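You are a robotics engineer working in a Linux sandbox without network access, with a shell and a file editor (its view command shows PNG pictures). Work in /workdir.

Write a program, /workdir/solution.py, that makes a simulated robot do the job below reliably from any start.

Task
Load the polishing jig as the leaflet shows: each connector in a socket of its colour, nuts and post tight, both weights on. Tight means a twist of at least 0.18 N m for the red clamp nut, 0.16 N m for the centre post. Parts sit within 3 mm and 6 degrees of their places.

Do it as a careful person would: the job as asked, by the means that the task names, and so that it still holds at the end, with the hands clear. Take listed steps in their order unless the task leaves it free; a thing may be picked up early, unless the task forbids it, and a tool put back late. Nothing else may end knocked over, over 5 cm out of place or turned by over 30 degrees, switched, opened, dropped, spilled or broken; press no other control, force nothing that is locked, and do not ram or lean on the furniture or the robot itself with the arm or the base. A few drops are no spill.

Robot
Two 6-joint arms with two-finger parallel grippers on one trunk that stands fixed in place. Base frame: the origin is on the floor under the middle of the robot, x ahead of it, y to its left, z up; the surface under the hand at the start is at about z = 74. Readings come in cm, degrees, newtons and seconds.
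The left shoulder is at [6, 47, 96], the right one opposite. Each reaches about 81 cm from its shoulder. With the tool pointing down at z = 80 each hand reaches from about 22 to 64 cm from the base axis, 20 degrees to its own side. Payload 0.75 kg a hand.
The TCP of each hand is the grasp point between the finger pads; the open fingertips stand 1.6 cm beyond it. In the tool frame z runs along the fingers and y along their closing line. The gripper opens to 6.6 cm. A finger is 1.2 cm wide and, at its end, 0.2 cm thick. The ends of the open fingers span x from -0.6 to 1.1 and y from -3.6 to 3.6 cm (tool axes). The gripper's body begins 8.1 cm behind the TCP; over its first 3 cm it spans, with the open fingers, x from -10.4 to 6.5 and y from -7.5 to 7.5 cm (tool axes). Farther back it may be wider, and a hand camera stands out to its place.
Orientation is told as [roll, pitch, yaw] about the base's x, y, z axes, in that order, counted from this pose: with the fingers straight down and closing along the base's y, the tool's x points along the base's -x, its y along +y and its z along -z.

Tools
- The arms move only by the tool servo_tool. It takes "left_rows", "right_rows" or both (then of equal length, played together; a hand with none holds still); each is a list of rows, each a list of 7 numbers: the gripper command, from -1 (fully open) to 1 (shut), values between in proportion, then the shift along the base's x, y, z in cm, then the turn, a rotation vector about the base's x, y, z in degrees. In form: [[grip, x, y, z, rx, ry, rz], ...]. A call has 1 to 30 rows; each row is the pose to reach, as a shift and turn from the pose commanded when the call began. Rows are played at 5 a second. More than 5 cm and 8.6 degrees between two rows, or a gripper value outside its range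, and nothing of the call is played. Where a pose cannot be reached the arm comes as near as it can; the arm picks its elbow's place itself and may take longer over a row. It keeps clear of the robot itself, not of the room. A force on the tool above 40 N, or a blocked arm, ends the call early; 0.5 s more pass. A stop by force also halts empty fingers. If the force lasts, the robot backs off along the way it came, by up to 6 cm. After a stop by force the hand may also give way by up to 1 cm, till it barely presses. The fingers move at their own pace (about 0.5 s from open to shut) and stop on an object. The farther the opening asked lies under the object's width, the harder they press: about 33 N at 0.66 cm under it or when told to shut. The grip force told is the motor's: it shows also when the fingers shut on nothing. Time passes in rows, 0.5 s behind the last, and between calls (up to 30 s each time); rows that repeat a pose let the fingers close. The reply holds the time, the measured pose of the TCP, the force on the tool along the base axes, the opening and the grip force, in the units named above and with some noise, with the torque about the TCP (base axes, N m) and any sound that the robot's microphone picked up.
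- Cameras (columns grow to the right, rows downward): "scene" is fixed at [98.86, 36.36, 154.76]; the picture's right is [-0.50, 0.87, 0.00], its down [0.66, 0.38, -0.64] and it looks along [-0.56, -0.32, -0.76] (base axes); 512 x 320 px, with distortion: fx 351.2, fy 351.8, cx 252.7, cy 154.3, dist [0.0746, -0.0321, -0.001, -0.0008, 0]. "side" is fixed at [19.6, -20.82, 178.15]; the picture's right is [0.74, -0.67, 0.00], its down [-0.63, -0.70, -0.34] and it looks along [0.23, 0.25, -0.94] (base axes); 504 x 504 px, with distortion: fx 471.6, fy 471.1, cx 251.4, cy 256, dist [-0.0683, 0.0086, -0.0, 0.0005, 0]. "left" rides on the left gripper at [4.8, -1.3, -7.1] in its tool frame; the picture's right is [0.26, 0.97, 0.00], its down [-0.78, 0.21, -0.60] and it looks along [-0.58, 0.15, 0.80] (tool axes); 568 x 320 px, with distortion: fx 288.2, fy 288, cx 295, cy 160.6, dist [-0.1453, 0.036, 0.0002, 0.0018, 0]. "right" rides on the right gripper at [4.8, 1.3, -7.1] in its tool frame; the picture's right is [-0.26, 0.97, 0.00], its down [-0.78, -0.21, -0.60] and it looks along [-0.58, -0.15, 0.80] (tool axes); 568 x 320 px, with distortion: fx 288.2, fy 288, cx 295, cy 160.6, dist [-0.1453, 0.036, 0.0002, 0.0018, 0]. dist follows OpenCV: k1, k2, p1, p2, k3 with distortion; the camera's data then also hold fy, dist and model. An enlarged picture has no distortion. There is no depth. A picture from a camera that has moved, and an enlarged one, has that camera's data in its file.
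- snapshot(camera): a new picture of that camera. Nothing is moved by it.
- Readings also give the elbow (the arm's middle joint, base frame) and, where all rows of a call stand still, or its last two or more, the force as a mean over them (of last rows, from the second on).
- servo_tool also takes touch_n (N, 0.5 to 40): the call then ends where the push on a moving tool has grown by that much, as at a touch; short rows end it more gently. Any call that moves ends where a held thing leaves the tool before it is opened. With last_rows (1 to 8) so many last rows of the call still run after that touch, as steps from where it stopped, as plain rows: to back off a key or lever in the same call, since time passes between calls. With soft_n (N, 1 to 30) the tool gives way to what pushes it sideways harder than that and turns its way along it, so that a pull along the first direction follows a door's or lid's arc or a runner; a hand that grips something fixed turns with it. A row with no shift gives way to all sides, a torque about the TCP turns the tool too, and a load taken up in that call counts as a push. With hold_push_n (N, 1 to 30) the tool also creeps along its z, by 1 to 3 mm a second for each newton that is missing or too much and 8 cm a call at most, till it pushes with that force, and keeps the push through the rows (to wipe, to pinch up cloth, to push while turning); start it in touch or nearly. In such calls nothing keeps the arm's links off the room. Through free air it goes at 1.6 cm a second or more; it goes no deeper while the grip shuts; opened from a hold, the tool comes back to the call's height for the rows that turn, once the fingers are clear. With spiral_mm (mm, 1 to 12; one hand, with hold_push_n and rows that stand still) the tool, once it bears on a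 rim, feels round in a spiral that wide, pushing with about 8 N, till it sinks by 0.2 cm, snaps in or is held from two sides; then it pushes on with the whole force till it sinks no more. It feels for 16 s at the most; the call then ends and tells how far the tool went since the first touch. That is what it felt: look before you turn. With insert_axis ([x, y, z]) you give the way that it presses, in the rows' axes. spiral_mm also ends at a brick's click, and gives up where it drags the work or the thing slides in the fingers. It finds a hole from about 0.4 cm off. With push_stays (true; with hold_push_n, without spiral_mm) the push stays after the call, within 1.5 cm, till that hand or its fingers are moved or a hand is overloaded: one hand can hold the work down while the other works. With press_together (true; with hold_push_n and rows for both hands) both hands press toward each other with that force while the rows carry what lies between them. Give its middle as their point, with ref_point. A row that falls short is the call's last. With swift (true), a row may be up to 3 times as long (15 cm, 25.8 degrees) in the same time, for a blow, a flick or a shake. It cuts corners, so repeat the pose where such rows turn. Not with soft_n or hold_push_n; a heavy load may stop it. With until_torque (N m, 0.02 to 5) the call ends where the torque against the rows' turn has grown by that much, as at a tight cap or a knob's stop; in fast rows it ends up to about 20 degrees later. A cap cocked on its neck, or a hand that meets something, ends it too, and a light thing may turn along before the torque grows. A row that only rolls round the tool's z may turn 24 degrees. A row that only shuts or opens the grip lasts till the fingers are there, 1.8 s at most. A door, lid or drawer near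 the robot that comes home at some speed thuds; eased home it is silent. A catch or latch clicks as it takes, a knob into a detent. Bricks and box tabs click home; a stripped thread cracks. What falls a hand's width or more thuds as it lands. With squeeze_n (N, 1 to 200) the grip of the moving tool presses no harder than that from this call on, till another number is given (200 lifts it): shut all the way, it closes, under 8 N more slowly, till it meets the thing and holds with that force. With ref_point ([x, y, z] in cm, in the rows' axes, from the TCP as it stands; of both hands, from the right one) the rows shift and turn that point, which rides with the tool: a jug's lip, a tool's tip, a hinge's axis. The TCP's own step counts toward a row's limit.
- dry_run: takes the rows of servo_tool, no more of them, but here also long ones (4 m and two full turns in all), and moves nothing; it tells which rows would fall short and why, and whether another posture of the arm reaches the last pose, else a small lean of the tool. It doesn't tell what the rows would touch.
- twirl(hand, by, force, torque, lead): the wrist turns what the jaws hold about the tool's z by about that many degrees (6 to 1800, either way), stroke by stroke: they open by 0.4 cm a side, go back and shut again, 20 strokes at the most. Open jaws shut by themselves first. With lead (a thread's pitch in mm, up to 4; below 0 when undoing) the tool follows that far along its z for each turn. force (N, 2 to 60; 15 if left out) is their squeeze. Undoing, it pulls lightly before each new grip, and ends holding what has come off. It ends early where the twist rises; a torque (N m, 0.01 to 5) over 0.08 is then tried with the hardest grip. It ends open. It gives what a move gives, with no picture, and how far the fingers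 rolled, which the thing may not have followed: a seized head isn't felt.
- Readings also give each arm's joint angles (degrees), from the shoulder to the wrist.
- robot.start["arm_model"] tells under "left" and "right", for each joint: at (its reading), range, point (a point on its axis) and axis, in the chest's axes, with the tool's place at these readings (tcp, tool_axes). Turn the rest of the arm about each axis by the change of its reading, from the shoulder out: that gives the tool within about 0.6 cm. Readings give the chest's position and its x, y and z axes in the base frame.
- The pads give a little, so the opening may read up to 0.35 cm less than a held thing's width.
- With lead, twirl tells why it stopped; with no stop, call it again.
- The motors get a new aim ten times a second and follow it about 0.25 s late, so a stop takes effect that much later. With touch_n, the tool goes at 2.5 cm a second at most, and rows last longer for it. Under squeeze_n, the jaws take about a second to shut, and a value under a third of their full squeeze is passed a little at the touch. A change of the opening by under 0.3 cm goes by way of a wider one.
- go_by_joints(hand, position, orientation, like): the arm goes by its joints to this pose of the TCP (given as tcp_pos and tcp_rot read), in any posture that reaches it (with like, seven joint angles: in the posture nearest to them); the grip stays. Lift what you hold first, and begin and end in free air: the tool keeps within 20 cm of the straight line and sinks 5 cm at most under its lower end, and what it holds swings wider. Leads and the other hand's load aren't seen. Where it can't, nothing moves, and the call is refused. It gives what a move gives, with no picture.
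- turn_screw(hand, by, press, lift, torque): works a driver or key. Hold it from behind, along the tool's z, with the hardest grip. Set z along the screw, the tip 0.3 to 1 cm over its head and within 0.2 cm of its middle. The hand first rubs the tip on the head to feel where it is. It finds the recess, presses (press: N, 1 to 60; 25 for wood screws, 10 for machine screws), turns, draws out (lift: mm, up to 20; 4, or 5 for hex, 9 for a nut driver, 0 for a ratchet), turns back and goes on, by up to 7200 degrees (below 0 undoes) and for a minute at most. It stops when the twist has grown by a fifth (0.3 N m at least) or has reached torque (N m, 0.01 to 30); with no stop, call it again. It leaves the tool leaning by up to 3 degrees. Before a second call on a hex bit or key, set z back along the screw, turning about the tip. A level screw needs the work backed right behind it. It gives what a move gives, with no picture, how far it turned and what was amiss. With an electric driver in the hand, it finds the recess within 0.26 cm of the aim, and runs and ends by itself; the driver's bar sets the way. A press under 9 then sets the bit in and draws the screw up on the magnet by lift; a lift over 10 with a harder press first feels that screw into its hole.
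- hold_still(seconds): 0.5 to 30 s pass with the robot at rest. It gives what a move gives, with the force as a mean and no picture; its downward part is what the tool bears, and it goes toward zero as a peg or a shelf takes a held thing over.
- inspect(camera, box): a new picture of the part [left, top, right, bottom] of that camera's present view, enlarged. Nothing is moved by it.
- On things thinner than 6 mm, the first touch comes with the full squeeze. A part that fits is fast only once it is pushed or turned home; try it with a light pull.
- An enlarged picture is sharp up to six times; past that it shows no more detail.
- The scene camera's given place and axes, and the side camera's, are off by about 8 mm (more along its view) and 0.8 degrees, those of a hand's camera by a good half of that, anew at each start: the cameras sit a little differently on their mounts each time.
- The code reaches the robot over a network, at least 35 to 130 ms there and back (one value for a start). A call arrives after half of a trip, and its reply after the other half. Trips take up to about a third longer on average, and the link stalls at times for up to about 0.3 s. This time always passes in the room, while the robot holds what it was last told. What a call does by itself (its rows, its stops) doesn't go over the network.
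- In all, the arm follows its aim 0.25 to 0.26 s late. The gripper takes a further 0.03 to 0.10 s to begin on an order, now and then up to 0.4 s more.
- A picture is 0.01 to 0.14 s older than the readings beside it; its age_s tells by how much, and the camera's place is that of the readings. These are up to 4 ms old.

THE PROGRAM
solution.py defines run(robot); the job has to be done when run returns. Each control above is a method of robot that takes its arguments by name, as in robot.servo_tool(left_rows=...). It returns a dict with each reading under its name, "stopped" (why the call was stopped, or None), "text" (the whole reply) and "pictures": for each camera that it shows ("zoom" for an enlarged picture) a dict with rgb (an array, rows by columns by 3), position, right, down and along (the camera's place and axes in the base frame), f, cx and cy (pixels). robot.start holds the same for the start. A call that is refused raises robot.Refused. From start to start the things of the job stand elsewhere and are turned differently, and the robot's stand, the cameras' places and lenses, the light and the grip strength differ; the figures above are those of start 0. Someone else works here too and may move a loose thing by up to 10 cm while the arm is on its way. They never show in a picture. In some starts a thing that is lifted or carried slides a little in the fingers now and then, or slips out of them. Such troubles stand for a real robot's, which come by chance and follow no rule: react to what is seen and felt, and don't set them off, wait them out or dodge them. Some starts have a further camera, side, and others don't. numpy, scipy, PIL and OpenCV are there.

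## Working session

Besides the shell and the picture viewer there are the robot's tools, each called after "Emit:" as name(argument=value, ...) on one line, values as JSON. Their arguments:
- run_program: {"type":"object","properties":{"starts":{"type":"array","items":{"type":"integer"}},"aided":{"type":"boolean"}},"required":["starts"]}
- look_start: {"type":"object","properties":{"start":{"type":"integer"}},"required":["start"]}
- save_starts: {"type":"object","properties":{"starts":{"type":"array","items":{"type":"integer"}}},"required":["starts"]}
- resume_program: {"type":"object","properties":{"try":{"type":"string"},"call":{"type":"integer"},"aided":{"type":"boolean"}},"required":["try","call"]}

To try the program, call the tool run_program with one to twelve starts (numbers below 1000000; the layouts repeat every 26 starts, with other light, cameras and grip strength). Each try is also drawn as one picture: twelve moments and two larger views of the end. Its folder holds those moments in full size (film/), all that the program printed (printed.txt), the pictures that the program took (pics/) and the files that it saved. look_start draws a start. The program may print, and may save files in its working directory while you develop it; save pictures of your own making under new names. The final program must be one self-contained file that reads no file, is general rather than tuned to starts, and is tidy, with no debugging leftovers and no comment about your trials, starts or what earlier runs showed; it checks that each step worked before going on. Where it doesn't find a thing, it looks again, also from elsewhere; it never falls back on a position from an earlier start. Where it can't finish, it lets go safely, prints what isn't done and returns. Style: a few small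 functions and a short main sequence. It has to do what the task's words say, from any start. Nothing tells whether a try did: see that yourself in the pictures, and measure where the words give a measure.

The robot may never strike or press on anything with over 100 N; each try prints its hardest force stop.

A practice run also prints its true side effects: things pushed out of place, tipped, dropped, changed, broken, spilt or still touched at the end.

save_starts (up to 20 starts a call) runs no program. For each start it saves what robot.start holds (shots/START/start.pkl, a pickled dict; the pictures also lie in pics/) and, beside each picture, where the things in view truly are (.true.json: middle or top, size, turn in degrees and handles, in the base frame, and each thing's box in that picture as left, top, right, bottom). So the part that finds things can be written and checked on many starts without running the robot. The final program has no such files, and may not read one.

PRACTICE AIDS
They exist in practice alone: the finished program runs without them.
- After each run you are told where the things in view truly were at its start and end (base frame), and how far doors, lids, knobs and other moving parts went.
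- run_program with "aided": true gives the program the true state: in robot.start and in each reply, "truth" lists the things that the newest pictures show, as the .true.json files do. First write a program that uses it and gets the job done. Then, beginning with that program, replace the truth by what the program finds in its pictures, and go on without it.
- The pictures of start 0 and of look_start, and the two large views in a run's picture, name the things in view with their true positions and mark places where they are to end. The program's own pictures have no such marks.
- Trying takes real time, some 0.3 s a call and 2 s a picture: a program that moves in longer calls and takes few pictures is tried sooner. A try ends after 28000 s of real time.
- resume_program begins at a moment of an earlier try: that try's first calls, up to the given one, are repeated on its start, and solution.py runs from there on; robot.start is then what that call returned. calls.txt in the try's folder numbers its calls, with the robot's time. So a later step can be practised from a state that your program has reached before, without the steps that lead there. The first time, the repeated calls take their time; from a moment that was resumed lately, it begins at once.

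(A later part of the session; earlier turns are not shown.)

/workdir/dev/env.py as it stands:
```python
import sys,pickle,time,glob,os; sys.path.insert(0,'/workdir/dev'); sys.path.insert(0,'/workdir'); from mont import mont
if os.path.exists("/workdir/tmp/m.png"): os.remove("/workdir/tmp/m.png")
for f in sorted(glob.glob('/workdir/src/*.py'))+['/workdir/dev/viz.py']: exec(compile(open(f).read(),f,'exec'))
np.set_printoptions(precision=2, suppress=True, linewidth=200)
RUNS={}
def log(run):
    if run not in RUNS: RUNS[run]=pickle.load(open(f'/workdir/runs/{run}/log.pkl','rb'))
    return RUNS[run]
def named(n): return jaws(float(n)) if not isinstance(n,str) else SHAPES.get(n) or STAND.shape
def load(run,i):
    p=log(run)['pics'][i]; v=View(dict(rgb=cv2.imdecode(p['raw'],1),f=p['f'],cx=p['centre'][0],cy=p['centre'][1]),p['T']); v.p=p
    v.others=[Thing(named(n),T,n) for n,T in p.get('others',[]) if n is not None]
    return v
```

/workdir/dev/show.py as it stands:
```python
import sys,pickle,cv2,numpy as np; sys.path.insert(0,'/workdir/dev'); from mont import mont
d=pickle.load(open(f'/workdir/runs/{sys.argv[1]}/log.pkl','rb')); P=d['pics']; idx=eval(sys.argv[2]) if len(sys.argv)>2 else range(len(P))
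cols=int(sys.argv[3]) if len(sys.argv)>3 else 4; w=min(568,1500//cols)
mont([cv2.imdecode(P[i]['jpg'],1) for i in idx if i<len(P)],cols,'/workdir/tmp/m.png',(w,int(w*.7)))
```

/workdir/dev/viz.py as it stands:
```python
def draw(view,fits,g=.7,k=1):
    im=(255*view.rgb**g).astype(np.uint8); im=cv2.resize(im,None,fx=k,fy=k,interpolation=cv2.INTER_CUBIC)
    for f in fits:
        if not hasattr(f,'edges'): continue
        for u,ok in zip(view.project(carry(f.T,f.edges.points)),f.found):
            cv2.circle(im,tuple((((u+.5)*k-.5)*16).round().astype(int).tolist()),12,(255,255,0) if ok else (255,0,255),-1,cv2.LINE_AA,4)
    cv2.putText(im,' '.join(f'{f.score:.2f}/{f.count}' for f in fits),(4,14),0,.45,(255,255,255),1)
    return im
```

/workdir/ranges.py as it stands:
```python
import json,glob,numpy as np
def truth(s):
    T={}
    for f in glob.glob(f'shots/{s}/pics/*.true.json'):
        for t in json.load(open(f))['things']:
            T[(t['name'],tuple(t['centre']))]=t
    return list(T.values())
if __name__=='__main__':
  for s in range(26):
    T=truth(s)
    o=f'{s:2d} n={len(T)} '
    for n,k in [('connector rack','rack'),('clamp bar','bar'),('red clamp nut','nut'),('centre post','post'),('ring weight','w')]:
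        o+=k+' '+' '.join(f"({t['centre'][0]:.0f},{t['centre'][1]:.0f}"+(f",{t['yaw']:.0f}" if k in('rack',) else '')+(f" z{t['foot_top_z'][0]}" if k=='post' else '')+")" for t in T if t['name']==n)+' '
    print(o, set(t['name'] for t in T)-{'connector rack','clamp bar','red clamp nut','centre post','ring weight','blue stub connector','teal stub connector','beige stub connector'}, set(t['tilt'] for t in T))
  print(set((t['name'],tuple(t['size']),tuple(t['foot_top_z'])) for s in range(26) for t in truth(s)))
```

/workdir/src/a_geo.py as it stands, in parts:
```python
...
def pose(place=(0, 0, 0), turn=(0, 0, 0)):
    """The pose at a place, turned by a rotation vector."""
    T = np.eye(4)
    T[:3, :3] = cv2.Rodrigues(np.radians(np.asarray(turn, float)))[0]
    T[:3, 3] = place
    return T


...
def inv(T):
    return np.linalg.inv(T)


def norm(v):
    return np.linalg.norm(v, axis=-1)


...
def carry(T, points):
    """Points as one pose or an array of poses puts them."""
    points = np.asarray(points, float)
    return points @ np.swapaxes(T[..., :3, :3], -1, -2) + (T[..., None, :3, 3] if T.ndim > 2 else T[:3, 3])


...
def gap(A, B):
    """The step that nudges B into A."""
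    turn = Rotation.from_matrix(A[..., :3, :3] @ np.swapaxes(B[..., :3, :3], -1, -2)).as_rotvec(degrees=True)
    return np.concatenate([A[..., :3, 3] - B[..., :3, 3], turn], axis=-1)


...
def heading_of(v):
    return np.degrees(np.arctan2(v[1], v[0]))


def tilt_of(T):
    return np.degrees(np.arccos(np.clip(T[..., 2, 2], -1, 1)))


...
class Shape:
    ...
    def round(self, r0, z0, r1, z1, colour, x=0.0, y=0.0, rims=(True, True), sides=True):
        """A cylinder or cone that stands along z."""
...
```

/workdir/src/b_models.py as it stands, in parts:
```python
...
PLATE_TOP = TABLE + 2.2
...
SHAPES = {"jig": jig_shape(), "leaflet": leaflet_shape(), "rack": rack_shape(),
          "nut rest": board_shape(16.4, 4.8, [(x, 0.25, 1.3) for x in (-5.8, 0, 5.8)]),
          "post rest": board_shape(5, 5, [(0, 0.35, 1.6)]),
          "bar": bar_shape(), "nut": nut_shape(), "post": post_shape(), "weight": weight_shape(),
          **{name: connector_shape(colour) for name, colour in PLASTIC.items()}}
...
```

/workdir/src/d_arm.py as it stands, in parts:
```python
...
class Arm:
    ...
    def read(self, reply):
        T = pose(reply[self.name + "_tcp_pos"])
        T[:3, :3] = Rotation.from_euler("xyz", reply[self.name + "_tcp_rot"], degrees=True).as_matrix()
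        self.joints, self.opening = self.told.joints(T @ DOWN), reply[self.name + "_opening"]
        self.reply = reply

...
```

Emit:
run_program(starts=[0,17], aided=true)

```text
start 0: the program ran to its end; ended at 220 s after 110 calls; force stops 0; side effects: none; picture: runs/025_start0/film.png
truly, at the start (base frame, cm): blue stub connector middle [44.1, 27.7, 76.9], turned -92.0 degrees; blue stub connector middle [48.0, 24.0, 76.9], turned -92.0 degrees; clamp bar middle [26.8, 18.7, 74.4], turned -125.0 degrees; beige stub connector middle [44.0, 24.1, 76.9], turned -92.0 degrees; beige stub connector middle [48.2, 31.2, 76.9], turned -92.0 degrees; clamp bar middle [62.1, 34.4, 74.4], turned -115.0 degrees; teal stub connector middle [44.2, 31.3, 76.9], turned -92.0 degrees; teal stub connector middle [48.1, 27.6, 76.9], turned -92.0 degrees; clamp bar middle [59.2, 19.3, 74.4], turned 163.0 degrees; ring weight middle [61.5, -21.2, 74.7], turned -85.0 degrees; ring weight middle [53.3, -37.1, 74.7], turned 66.0 degrees; red clamp nut middle [61.9, -4.7, 75.4], turned 28.0 degrees; red clamp nut middle [43.1, -34.7, 75.4], turned -76.0 degrees; red clamp nut middle [55.7, -9.3, 75.4], turned -154.0 degrees; centre post middle [34.7, -21.3, 79.8], turned -75.0 degrees; connector rack middle [46.1, 27.7, 74.7], turned -92.0 degrees
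truly, at the end (base frame, cm): blue stub connector middle [44.1, 27.7, 76.9], turned -92.0 degrees; blue stub connector middle [48.0, 24.0, 76.9], turned -92.0 degrees; clamp bar middle [26.8, 18.7, 74.4], turned -125.0 degrees; beige stub connector middle [44.0, 24.1, 76.9], turned -92.0 degrees; beige stub connector middle [48.2, 31.2, 76.9], turned -92.0 degrees; clamp bar middle [62.1, 34.4, 74.4], turned -115.0 degrees; teal stub connector middle [44.2, 31.3, 76.9], turned -92.0 degrees; teal stub connector middle [48.1, 27.6, 76.9], turned -92.0 degrees; clamp bar middle [59.2, 19.3, 74.4], turned 163.0 degrees; ring weight middle [61.5, -21.2, 74.7], turned -85.0 degrees; ring weight middle [53.3, -37.1, 74.7], turned 66.0 degrees; red clamp nut middle [61.9, -4.7, 75.4], turned 28.0 degrees; red clamp nut middle [43.1, -34.7, 75.4], turned -76.0 degrees; red clamp nut middle [55.7, -9.3, 75.4], turned -154.0 degrees; centre post middle [34.7, -21.3, 79.8], turned -75.0 degrees; connector rack middle [46.1, 27.7, 74.7], turned -92.0 degrees
5.04 -20.12 106.25]
    #84 c79 post 0.81/262 [ 0.35  0.04  0.16  0.02 -0.52 -0.07]
  #85 overview right [ 40.27  -9.65 106.38]
    #86 c82 weight 0.83/203 [ 0.16 -0.09  0.24 -0.01 -0.03  0.  ]
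missing []
    #87 c85 jig 0.95/1041 [-0.02 -0.01 -0.    0.02 -0.05  0.01]
    #88 c87 jig 0.90/1026 [ 0.01  0.02 -0.02 -0.03  0.04  0.02]
    #89 c89 jig 0.95/1001 [ 0.03 -0.    0.   -0.01 -0.01  0.02]
    #90 c92 jig 0.96/1062 [0.   0.01 0.   0.   0.02 0.01]
    #91 c94 jig 0.95/1044 [ 0.01 -0.01  0.   -0.02  0.03 -0.01]
    #92 c96 jig 0.85/994 [ 0.02  0.01  0.07 -0.09 -0.12 -0.  ]
    #93 c99 jig 0.92/1000 [ 0.05  0.01 -0.02 -0.03  0.05 -0.05]
    #94 c101 jig 0.93/1014 [-0.02  0.01  0.04  0.05  0.06 -0.11]
    #95 c103 jig 0.93/1004 [-0.01  0.01 -0.02 -0.02  0.05 -0.04]
    #96 c105 jig 0.94/1034 [ 0.02  0.04  0.01 -0.    0.05  0.06]
    #97 c107 jig 0.90/1032 [ 0.01  0.14  0.05  0.06 -0.02  0.16]
    #98 c109 jig 0.83/948 [ 0.03  0.19  0.17  0.36 -0.08  0.16]
CHECKPOINT survey 110
                                                                                                                                                                                                                                                                                                                                                                                                                                                                                                                                                                                                                                                                                                                                                                                                                                                                                                                                                                                                                                                                                                                                                                                                                                                                                                                                                                                                                                                                                                                                                            
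cpu 20

start 17: the program ran to its end; ended at 196 s after 106 calls; force stops 0; side effects: none; picture: runs/025_start17/film.png
truly, at the start (base frame, cm): blue stub connector middle [52.1, 19.9, 76.9], turned -96.0 degrees; blue stub connector middle [55.7, 15.9, 76.9], turned -96.0 degrees; clamp bar middle [62.0, 18.4, 74.4], turned -96.0 degrees; beige stub connector middle [51.7, 16.3, 76.9], turned -96.0 degrees; beige stub connector middle [56.4, 23.0, 76.9], turned -96.0 degrees; clamp bar middle [42.5, 16.6, 74.4], turned -1.0 degrees; teal stub connector middle [52.4, 23.5, 76.9], turned -96.0 degrees; teal stub connector middle [56.1, 19.5, 76.9], turned -96.0 degrees; clamp bar middle [49.5, 35.1, 74.4], turned -114.0 degrees; ring weight middle [39.3, -12.7, 74.7], turned -149.0 degrees; ring weight middle [40.0, -25.8, 74.7], turned -24.0 degrees; red clamp nut middle [55.6, -42.1, 75.4], turned -82.0 degrees; red clamp nut middle [65.5, -15.5, 75.4], turned 8.0 degrees; red clamp nut middle [55.1, -21.3, 75.8], turned -148.0 degrees; centre post middle [41.2, 0.3, 79.8], turned -71.0 degrees; nut board middle [49.6, -24.4, 74.6], turned -96.0 degrees
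truly, at the end (base frame, cm): blue stub connector middle [52.1, 19.9, 76.9], turned -96.0 degrees; blue stub connector middle [55.7, 15.9, 76.9], turned -96.0 degrees; clamp bar middle [62.0, 18.4, 74.4], turned -96.0 degrees; beige stub connector middle [51.7, 16.3, 76.9], turned -96.0 degrees; beige stub connector middle [56.4, 23.0, 76.9], turned -96.0 degrees; clamp bar middle [42.5, 16.6, 74.4], turned -1.0 degrees; teal stub connector middle [52.4, 23.5, 76.9], turned -96.0 degrees; teal stub connector middle [56.1, 19.5, 76.9], turned -96.0 degrees; clamp bar middle [49.5, 35.1, 74.4], turned -114.0 degrees; ring weight middle [39.3, -12.7, 74.7], turned -149.0 degrees; ring weight middle [40.0, -25.8, 74.7], turned -24.0 degrees; red clamp nut middle [55.6, -42.1, 75.4], turned -82.0 degrees; red clamp nut middle [65.5, -15.5, 75.4], turned 8.0 degrees; red clamp nut middle [55.1, -21.3, 75.8], turned -148.0 degrees; centre post middle [41.2, 0.3, 79.8], turned -71.0 degrees; nut board middle [49.6, -24.4, 74.6], turned -96.0 degrees
#62 c77 nut 0.14/273 [ -0.57   0.39   0.51   0.     0.01 -11.06]
    #63 c77 nut 0.17/279 [ 0.8  -0.39  0.05  0.01 -0.   11.85]
    #64 c78 post 0.74/287 [-0.04  0.1   0.21  0.22 -0.09 -0.06]
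missing []
    #65 c81 jig 0.92/1046 [ 0.08 -0.04 -0.01  0.02 -0.02  0.03]
    #66 c83 jig 0.88/936 [ 0.01  0.   -0.01 -0.    0.03  0.01]
    #67 c85 jig 0.88/938 [-0.01  0.01  0.    0.01 -0.02 -0.09]
    #68 c88 jig 0.93/1005 [-0.04 -0.    0.04 -0.03  0.01 -0.16]
    #69 c90 jig 0.93/976 [-0.04 -0.02  0.    0.03 -0.01 -0.07]
    #70 c92 jig 0.86/1000 [ 0.01 -0.03 -0.   -0.09 -0.05 -0.06]
    #71 c95 jig 0.89/1043 [ 0.07  0.01 -0.03  0.    0.08 -0.12]
    #72 c97 jig 0.93/1031 [-0.01 -0.01  0.01  0.08  0.02 -0.11]
    #73 c99 jig 0.91/1057 [-0.04 -0.03 -0.04 -0.    0.   -0.03]
    #74 c101 jig 0.93/1060 [-0.01 -0.02 -0.02 -0.    0.04  0.07]
    #75 c103 jig 0.90/1047 [-0.02  0.04  0.07  0.02 -0.12  0.21]
    #76 c105 jig 0.85/977 [ 0.04  0.15  0.17  0.34 -0.11  0.19]
CHECKPOINT survey 106
                                                                                                                                                                                                                                                                                                                                                                                                                                                                                                                                                                                                                                                                                                                                                                                                                                                                                                                                                                                                                                                                                                                                                                                                                                                                                                                                                                                                                                                                                                                                                            
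cpu 14
```

```bash
cd /workdir && cat > dev/ev.py <<'E'
exec(open('/workdir/dev/env.py').read())
from ranges import truth
JIGS=[(51,2),(51,2),(51,7),(56,2),(51,-8),(51,2),(51,-3),(51,-8),(51,2),(51,-8),(51,2),(51,-8),(56,7),(56,-3),(51,2),(56,-8),(51,-8),(56,-3),(51,-3),(51,2),(51,2),(51,-8),(51,-3),(56,2),(56,-3),(51,2)]
KIND={'clamp bar':'bar','red clamp nut':'nut','centre post':'post','ring weight':'weight','blue stub connector':'blue','teal stub connector':'teal','beige stub connector':'beige','connector rack':'rack'}
for f in sorted(glob.glob(f'/workdir/runs/{sys.argv[1]}_*/state_survey.pkl')):
    s=int(f.split('start')[1].split('/')[0]); th=pickle.load(open(f,'rb'))['things']; J=next(T for k,T,b in th if k=='jig'); W=pose((*JIGS[s%26],PLATE_TOP))@inv(J)
    tr=log(f.split('/')[-2])['log']; tr=truth(s%26); o=f"{s} jig {gap(J,pose((*JIGS[s%26],PLATE_TOP)))[[0,1,5]].round(1)} n={len(th)} "
    for k,T,b in th:
        T=W@T
        if k in KIND.values():
            sh=SHAPES[k]; c=carry(T,(sh.low+sh.high)/2); t=min((t for t in tr if KIND.get(t['name'])==k),key=lambda t:norm(c-t['centre']),default=None)
            if t is None: o+=f' {k}?'; continue
            e=c-t['centre']; dt=tilt_of(T)-t['tilt']
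            if norm(e)>.35 or abs(dt)>3 or t['tilt']>3: o+=f" {k}{c[:2].round()}{e.round(1)}t{tilt_of(T):.0f}/{t['tilt']:.0f}"
        elif k=='leaflet': o+=f" leaf{T[:3,3].round(1)}{heading_of(T[:,0]):.0f}"
    print(o)
E
python3 dev/ev.py 025; grep -v "jig 0" runs/025_start17/printed.txt | cut -c1-28 | tr -s ' ' | tr '\n' ';'; python3 dev/show.py 025_start17 '[1,2,16,17,18,19,20,21,22,23,24,25]' 4
```

```text
0 jig [-1.  -0.4 -0.1] n=25  leaf[69.1  6.3 74.4]2 blue[48. 24.][ 0.5  0.  -0.6]t0/0 blue[45. 28.][ 0.4  0.1 -0.6]t0/0 teal[45. 31.][ 0.5  0.2 -0.6]t0/0 beige[44. 24.][ 0.4  0.  -0.6]t0/0 nut[ 43. -34.][-0.   0.4  0. ]t0/0
17 jig [-1.6 -1.9 -1.8] n=21  leaf[74.4 -3.2 74.3]1 rack? weight[ 40. -25.][ 0.1  0.5 -0. ]t0/0 nut[ 55. -20.][-0.2  1.1  0. ]t156/156
 #0 overview left [ 25.22 ; #1 c6 6.6 0.99/225 [ 0.6; #2 overview left [ 25.23 ; #9 overview right [ 25.09 ; #10 c23 6.6 0.99/226 [ 0; #11 overview right [ 25.1 ;JIG [54.42 -4.88 76.2 0. ;CHECKPOINT jig 36; #18 overview left [ 25.22 ; #19 c40 leaflet 0.59/191; #20 c40 leaflet 0.94/192;missing []; #21 overview left [ 25.13 ; #22 c45 rack 0.66/859 [-; #23 c46 nut 0.89/300 [ 1; #24 c46 nut 0.48/284 [ 0; #25 c46 nut 0.22/219 [ 0; #26 c46 nut 0.12/286 [ 0; #27 c46 nut 0.17/282 [ 0; #28 c46 nut 0.72/288 [ ; #29 c46 nut 0.11/253 [-0; #30 c46 nut 0.19/286 [ 0; #31 c47 bar 0.77/289 [ 0; #32 c48 bar 0.97/309 [ 0; #33 overview left [ 40.03 ; #34 c51 rack 0.74/890 [-; #35 c53 bar 0.90/249 [ 0; #36 overview left [ 29.97 ; #37 c57 nut rest 0.87/32; #38 c58 weight 0.82/203 ; #39 c59 weight 0.78/206 ; #40 c60 post 0.57/46 [-0; #41 c60 post 0.27/101 [ ; #42 overview left [ 45.23 ; #43 overview left [ 25.07 ; #44 c66 nut 0.66/301 [ ; #45 c66 nut 0.90/241 [ -; #46 c66 nut 0.46/196 [ 0; #47 c66 nut 0.40/284 [ ; #48 c66 nut 0.28/220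 [ 0; #49 c66 nut 0.41/204 [ 0; #50 c66 nut 0.25/259 [-0; #51 c66 nut 0.29/285 [-0; #52 overview left [ 40.06 ; #53 overview left [ 25. ; #54 overview right [ 25.23; #55 c76 post rest 0.83/1; #56 c77 nut 0.93/297 [ 0; #57 c77 nut 0.46/272 [-0; #58 c77 nut 0.35/196 [-0; #59 c77 nut 0.18/280 [ ; #60 c77 nut 0.09/264 [ 0; #61 c77 nut 0.48/274 [ 0; #62 c77 nut 0.14/273 [ -; #63 c77 nut 0.17/279 [ 0; #64 c78 post 0.74/287 [-;missing [];CHECKPOINT survey 106; ;cpu 14;
```

View /workdir/tmp/m.png

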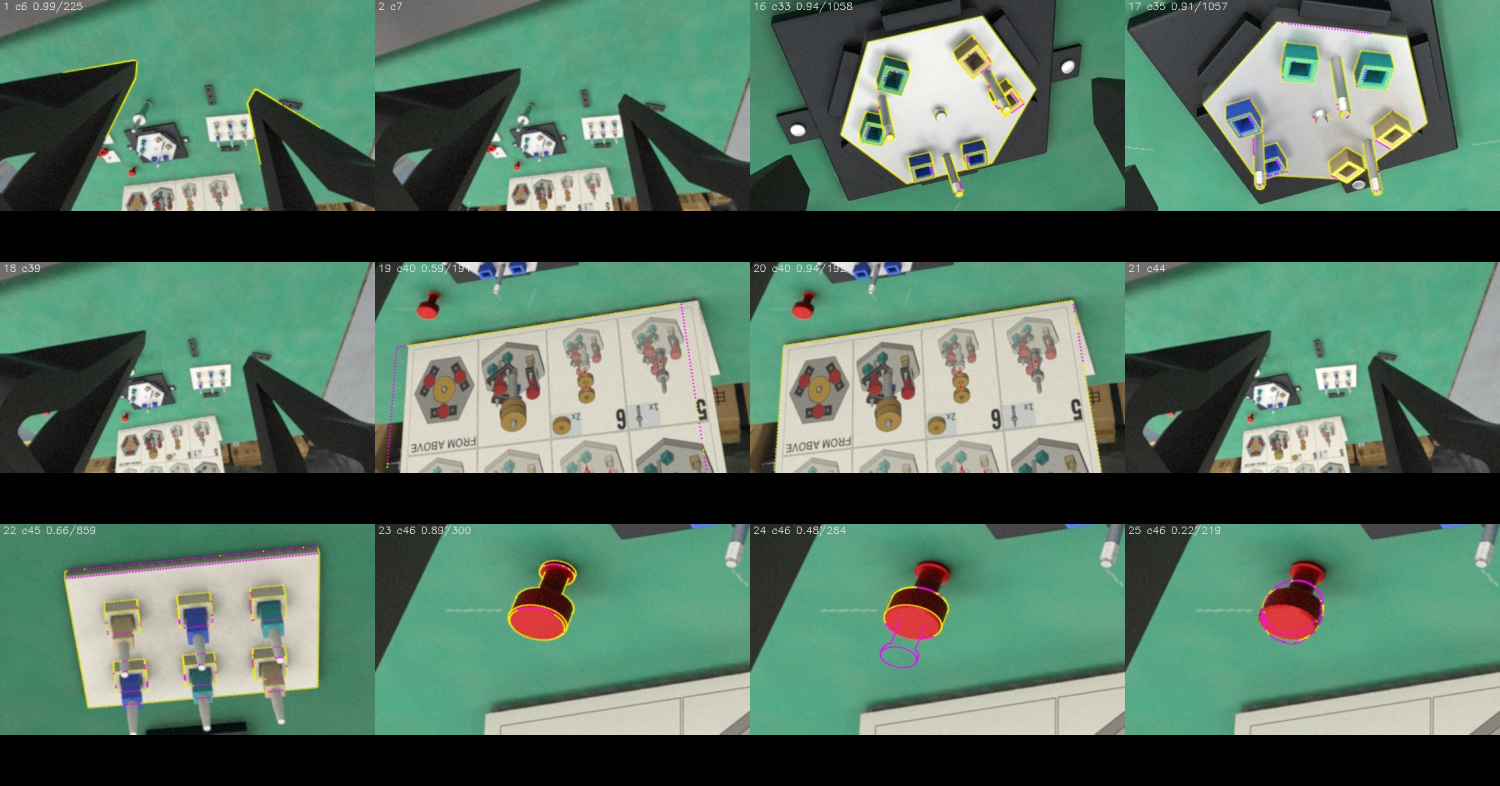

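```bash
cd /workdir && wc -l src/*.py dev/*.py && cat src/a_geo.py src/b_models.py
```

```text
   206 src/a_geo.py
   122 src/b_models.py
   186 src/c_vision.py
   152 src/d_arm.py
   122 src/e_eye.py
   127 src/f_plan.py
    86 src/g_move.py
   240 src/h_survey.py
    57 dev/base0.py
    29 dev/calib.py
    24 dev/e1.py
    15 dev/e10.py
     9 dev/e11.py
    16 dev/e12.py
    23 dev/e13.py
    24 dev/e14.py
    25 dev/e15.py
     9 dev/e16.py
    42 dev/e2.py
    32 dev/e3.py
    20 dev/e4.py
    50 dev/e5.py
    28 dev/e6.py
    14 dev/e7.py
    29 dev/e8.py
    15 dev/e9.py
    13 dev/env.py
    20 dev/env0.py
    16 dev/ev.py
    45 dev/hook.py
    18 dev/kin.py
    13 dev/lay.py
    52 dev/models0.py
    14 dev/mont.py
    21 dev/plot.py
     4 dev/show.py
     8 dev/viz.py
    45 dev/x0.py
    85 dev/x1.py
    22 dev/x2.py
  2078 total
"""Loads the polishing jig: connectors, clamp bars, nuts, centre post, ring weights.

Lengths are in cm, angles in degrees; poses are 4 x 4 matrices in the base frame.
"""
from functools import cache
from itertools import product

import cv2
import numpy as np
from scipy.spatial import ConvexHull, cKDTree
from scipy.spatial.transform import Rotation

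TABLE = 74.0
UP = np.array([0.0, 0.0, 1.0])


# ---------------------------------------------------------------- poses

def pose(place=(0, 0, 0), turn=(0, 0, 0)):
    """The pose at a place, turned by a rotation vector."""
    T = np.eye(4)
    T[:3, :3] = cv2.Rodrigues(np.radians(np.asarray(turn, float)))[0]
    T[:3, 3] = place
    return T


def spin(axis, angle):
    """Turns about axis 0, 1 or 2, for one angle or an array of them."""
    a = np.radians(angle)
    i, j = (axis + 1) % 3, (axis + 2) % 3
    T = np.broadcast_to(np.eye(4), np.shape(a) + (4, 4)).copy()
    T[..., i, i] = T[..., j, j] = np.cos(a)
    T[..., j, i], T[..., i, j] = np.sin(a), -np.sin(a)
    return T


def inv(T):
    return np.linalg.inv(T)


def norm(v):
    return np.linalg.norm(v, axis=-1)


def unit(v):
    return v / (norm(v)[..., None] + 1e-12)


def carry(T, points):
    """Points as one pose or an array of poses puts them."""
    points = np.asarray(points, float)
    return points @ np.swapaxes(T[..., :3, :3], -1, -2) + (T[..., None, :3, 3] if T.ndim > 2 else T[:3, 3])


def raised(T, height):
    return pose(UP * height) @ T


def nudge(T, step):
    """T shifted by step[:3] and turned about its own origin by step[3:], both along the base's axes."""
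    out = pose(turn=step[3:]) @ T
    out[:3, 3] = T[:3, 3] + step[:3]
    return out


def gap(A, B):
    """The step that nudges B into A."""
    turn = Rotation.from_matrix(A[..., :3, :3] @ np.swapaxes(B[..., :3, :3], -1, -2)).as_rotvec(degrees=True)
    return np.concatenate([A[..., :3, 3] - B[..., :3, 3], turn], axis=-1)


def lever(arm):
    """Maps a small step about one point to the same step about a point that far from it."""
    M = np.eye(6)
    M[:3, 3:] = np.radians(np.cross(np.eye(3), arm).T)
    return M


def spread(*sigmas):
    return np.diag(np.square(np.array(sigmas, float)))


def heading_of(v):
    return np.degrees(np.arctan2(v[1], v[0]))


def tilt_of(T):
    return np.degrees(np.arccos(np.clip(T[..., 2, 2], -1, 1)))


# ---------------------------------------------------------------- shapes

class Shape:
    """Convex solids with colours, and points along the edges that a camera can find."""

    def __init__(self, pitch=0.12):
        self.pitch = pitch
        self.planes, self.firsts, self.colours = np.zeros((0, 4)), [], np.zeros((0, 3))
        self.edges, self.rounds, self.skin = np.zeros((0, 7)), [], np.zeros((0, 3))

    def along(self, a, b, pitch):
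        count = int(np.ceil(norm(b - a) / pitch))
        return a + np.outer((np.arange(count) + 0.5) / count, b - a)

    def outline(self, corners, drawn=False):
        """Edges through the corners; drawn ones lie flat on a face, as the rims of holes do."""
        corners = np.asarray(corners, float)
        for a, b in zip(corners, corners[1:]):
            points = self.along(a, b, self.pitch)
            self.edges = np.r_[self.edges, np.c_[points, np.tile(np.r_[unit(b - a), drawn], (len(points), 1))]]
        return self

    def circle(self, x, y, z, radius, drawn=False):
        a = np.linspace(0, 2 * np.pi, max(int(2 * np.pi * radius / self.pitch), 16), endpoint=False)
        c, s, o = np.cos(a), np.sin(a), np.zeros(len(a))
        self.edges = np.r_[self.edges, np.c_[x + radius * c, y + radius * s, z + o, -s, c, o, o + drawn]]
        return self

    def solid(self, corners, colour, edged=True):
        corners = np.asarray(corners, float)
        hull = ConvexHull(corners)
        planes = hull.equations[np.unique(hull.equations.round(4) + 0.0, axis=0, return_index=True)[1]]
        self.firsts.append(len(self.planes))
        self.planes = np.r_[self.planes, planes]
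        self.colours = np.r_[self.colours, np.tile(colour, (len(planes), 1))]
        for i, k in product(range(len(hull.simplices)), range(3)):
            j = hull.neighbors[i, k]
            bend = hull.equations[i, :3] @ hull.equations[j, :3]
            if i < j and bend < 0.99:
                a, b = corners[np.delete(hull.simplices[i], k)]
                self.skin = np.r_[self.skin, [a, b], self.along(a, b, max(0.4, 2 * self.pitch))]
                if edged:
                    self.outline([a, b])
        self.skin = np.unique(self.skin.round(2), axis=0)
        self.low, self.high = self.skin.min(axis=0), self.skin.max(axis=0)
        return self

    def box(self, size, z0, colour, at=np.eye(4), edged=True):
        x, y, z = size
        return self.solid(carry(at, list(product((-x / 2, x / 2), (-y / 2, y / 2), (z0, z0 + z)))), colour, edged)

    def round(self, r0, z0, r1, z1, colour, x=0.0, y=0.0, rims=(True, True), sides=True):
        """A cylinder or cone that stands along z."""
        a = np.linspace(0, 2 * np.pi, 12 if max(r0, r1) < 0.7 else 20, endpoint=False)
        ends = ((r0, z0), (r1, z1))
        self.solid([(x + r * np.cos(t), y + r * np.sin(t), z) for r, z in ends for t in a], colour, False)
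        for (r, z), rim in zip(ends, rims):
            if rim:
                self.circle(x, y, z, r)
        if sides:
            self.rounds.append((x, y, r0, z0, r1, z1))
        return self

    def contour(self, eye):
        """Edge points (place, direction, drawn) as seen from eye, with the flanks of round parts."""
        found = [self.edges]
        for x, y, r0, z0, r1, z1 in self.rounds:
            far = np.hypot(eye[0] - x, eye[1] - y)
            radius = r0 + (r1 - r0) * (eye[2] - z0) / (z1 - z0)
            if far > abs(radius) * 1.1:
                for side in (-1, 1):
                    t = np.arctan2(eye[1] - y, eye[0] - x) + side * np.arccos(radius / far)
                    a, b = (np.array([x + r * np.cos(t), y + r * np.sin(t), z]) for r, z in ((r0, z0), (r1, z1)))
                    points = self.along(a, b, self.pitch)
                    found.append(np.c_[points, np.tile(np.r_[unit(b - a), 0], (len(points), 1))])
        return np.concatenate(found)

    def cast(self, eye, rays):
        """For each ray from eye: how far along it the shape is met (inf for never), and on which plane."""
        slope = (rays @ self.planes[:, :3].T).astype(np.float32)
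        slope[slope == 0] = 1e-9
        t = -(self.planes @ np.r_[eye, 1]).astype(np.float32) / slope
        entering = np.where(slope < 0, t, -np.inf)
        enter = np.maximum.reduceat(entering, self.firsts, axis=1)
        leave = np.minimum.reduceat(np.where(slope > 0, t, np.inf), self.firsts, axis=1)
        depth = np.where((enter < leave) & (leave > 0), enter, np.inf).min(axis=1)
        return depth, (entering == depth[:, None]).argmax(axis=1)

    def clearance(self, points):
        """How far each point lies outside the shape, at least (negative inside)."""
        outside = np.maximum(self.low - points, points - self.high)
        outside = np.maximum(np.maximum(outside[..., 0], outside[..., 1]), outside[..., 2])
        near = outside < 2
        beyond = points[near] @ self.planes[:, :3].T + self.planes[:, 3]
        outside[near] = np.maximum(np.maximum.reduceat(beyond, self.firsts, axis=1).min(axis=1), outside[near])
        return outside


class Thing:
    """A shape at a pose T. One that has a base moves with it."""

    def __init__(self, shape, T, kind=None, base=None):
        self.shape, self.kind, self.base = shape, kind, base
        self.T = T

    @property
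    def T(self):
        return self.base.T @ self.local if self.base else self.local

    @T.setter
    def T(self, T):
        self.local = inv(self.base.T) @ T if self.base else T

    def rest_on(self, base):
        T, self.base = self.T, base
        self.T = T


# ---------------------------------------------------------------- the things of the job

GREEN, WHITE, GREY = np.array([0.2, 0.5, 0.35]), np.array([0.85, 0.85, 0.83]), np.array([0.75, 0.76, 0.74])
BLACK, RED, GOLD = np.array([0.14, 0.14, 0.15]), np.array([0.85, 0.1, 0.1]), np.array([0.9, 0.75, 0.3])
MIRROR = np.full(3, np.nan)
PLASTIC = {"blue": np.array([0.15, 0.22, 0.8]), "beige": np.array([0.85, 0.73, 0.5]),
           "teal": np.array([0.1, 0.62, 0.62])}

PLATE_TOP = TABLE + 2.2
STATIONS = {colour: spin(2, 120 * k) @ pose((3.8, 0, 0)) @ spin(2, 90) for k, colour in enumerate(PLASTIC)}
SOCKETS = [pose((x, 0, 0)) for x in (-1.9, 1.9)]
HOLDERS = [pose((x, y, 0.6)) for x, y in product((-3.6, 0, 3.6), (-2, 2))]


def rectangle(x, y, z):
    return np.array([(-x, -y, z), (x, -y, z), (x, y, z), (-x, y, z), (-x, -y, z)]) * [0.5, 0.5, 1]


def jig_shape():
    """The plate in its nest; the origin is the middle of its top, with the blue station along x."""
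    rim = [carry(spin(2, a), (6.4, 0, 0)) for a in range(30, 391, 60)]
    shape = Shape(0.15).solid([p - UP * z for p in rim[:6] for z in (0, 1.2)], WHITE, False).outline(rim)
    shape.box((15, 15, 1), -2.2, BLACK, edged=False).box((2.4, 19.6, 0.7), -2.2, BLACK, edged=False)
    for colour, station in STATIONS.items():
        for socket in SOCKETS:
            shape.box((1.57, 1.41, 1.1), 0, PLASTIC[colour], station @ socket)
            shape.outline(carry(station @ socket, rectangle(1.19, 1.03, 1.1)), drawn=True)
        x, y = station[:2, 3]
        shape.round(0.28, 0, 0.28, 3.78, MIRROR, x, y, (False, False)).circle(x, y, 3.87, 0.2, drawn=True)
    return shape.round(0.39, 0, 0.39, 0.5, MIRROR, rims=(False, False))


def rack_shape():
    shape = Shape(0.15).box((12.3, 8.9, 0.6), 0, WHITE)
    for holder in HOLDERS:
        shape.box((1.62, 1.45, 0.8), 0, WHITE * 0.9, holder)
    return shape


def connector_shape(colour):
    shape = Shape(0.07).box((0.917, 0.755, 1.27), 0, colour).box((0.981, 0.811, 1.186), 1.27, colour)
    shape.round(0.265, 2.456, 0.265, 3.27, MIRROR, rims=(False, False))
    shape.round(0.265, 3.27, 0.154, 4.59, MIRROR, rims=(False, False))
    return shape.round(0.154, 4.59, 0.154, 4.6, WHITE, rims=(False, True), sides=False)


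def bar_shape():
    shape = Shape(0.1).box((5.6, 1.8, 0.8), 0, BLACK)
    for (x, radius), z in product(((-1.9, 0.345), (0, 0.375), (1.9, 0.345)), (0, 0.8)):
        shape.circle(x, 0, z, radius, drawn=True)
    return shape


def nut_shape():
    shape = Shape(0.09).round(0.79, 0.02, 0.79, 0.22, RED).round(0.54, 0.22, 0.54, 1.87, RED, rims=(False, False))
    return shape.round(1.28, 1.87, 1.28, 2.8, RED).round(1.28, 2.8, 1.2, 2.9, RED, rims=(False, True), sides=False)


def post_shape():
    shape = Shape(0.14).round(0.85, 0, 0.85, 0.85, MIRROR).round(0.79, 0.85, 0.79, 6.7, MIRROR, rims=(False, False))
    shape.round(1.48, 6.7, 1.48, 7.58, MIRROR, rims=(True, False))
    shape.round(1.48, 7.58, 1.37, 7.68, WHITE, rims=(False, True), sides=False)
    shape.round(0.49, 7.68, 0.49, 11.25, MIRROR, rims=(False, False))
    return shape.round(0.49, 11.25, 0.3, 11.6, MIRROR, rims=(False, True), sides=False)


def weight_shape():
    shape = Shape(0.14).round(2.39, 0.06, 2.39, 1.32, MIRROR, rims=(True, False))
    shape.round(2.39, 1.32, 2.33, 1.4, GOLD, rims=(False, True), sides=False)
    return shape.circle(0, 0, 1.4, 0.61, drawn=True).circle(0, 0, 0, 0.61, drawn=True)


def board_shape(length, width, pins):
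    shape = Shape(0.2).box((length, width, 0.6), 0, WHITE)
    for x, radius, top in pins:
        shape.round(radius, 0.6, radius, top, WHITE, x, rims=(False, False), sides=False)
    return shape


def leaflet_shape():
    """The sheet and its prop; the origin is the middle of its lower edge."""
    face = [(15, -21, 26.6), (0, -21, 0), (0, 21, 0), (15, 21, 26.6)]
    return Shape(0.4).solid(face + [(19, y, z) for _, y, z in face], WHITE, False).outline(face)


STAND = Thing(Shape(0.5).box((30, 130, 10), 0, BLACK), pose((5, 0, TABLE)), "stand")
SHAPES = {"jig": jig_shape(), "leaflet": leaflet_shape(), "rack": rack_shape(),
          "nut rest": board_shape(16.4, 4.8, [(x, 0.25, 1.3) for x in (-5.8, 0, 5.8)]),
          "post rest": board_shape(5, 5, [(0, 0.35, 1.6)]),
          "bar": bar_shape(), "nut": nut_shape(), "post": post_shape(), "weight": weight_shape(),
          **{name: connector_shape(colour) for name, colour in PLASTIC.items()}}


# ---------------------------------------------------------------- the gripper, in its tool frame

OPEN = 6.6
TIP = np.array([0.34, 0, 1.55])


@cache
def jaws(opening):
    """Both fingers at an opening, which is best rounded to a tenth of a millimetre."""
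    tip = np.array([(x, y, TIP[2]) for x in (-0.17, 0.85) for y in (0, 0.16)])
    root = np.array([(-2.35, 0.605, -5.65), (-2.35, 3.0, -5.65), (1.97, 0.437, -3.65), (1.97, 2.27, -3.65)])
    slide = np.array([(x, y, z) for y in (0.5, 2.7)
                      for x, z in ((-2.4, -7.5), (-2.4, -5.6), (2, -3.65), (3.05, -4.8), (3.05, -5.8), (2, -7.5))])
    shape = Shape(0.08)
    for side in (-1, 1):
        ends, starts, carriage = ((part + (0, opening / 2, 0)) * (1, side, 1) for part in (tip, root, slide))
        shape.solid(np.r_[ends, starts], BLACK, False).solid(carriage, BLACK, False).outline(ends[[0, 2, 3, 1]])
        for k in (0, 2, 3):
            shape.outline([ends[k], ends[k] + (starts[k] - ends[k]) * 3.5 / (ends[k, 2] - starts[k, 2])])
    return shape


def palm_shape(side):
    """Rail, wrist and both cameras."""
    shape = Shape(0.3).box((4.4, 15, 3.2), -10.6, BLACK, edged=False).box((6.5, 7, 13), -23, BLACK, edged=False)
    shape.box((5, 4.6, 4.4), -13.8, BLACK, pose((-7.9, 0, 0)), False)
    return shape.box((4.6, 2.2, 2.2), -8.8, BLACK, pose((4.3, 1.4 * side, 0)), False)
```

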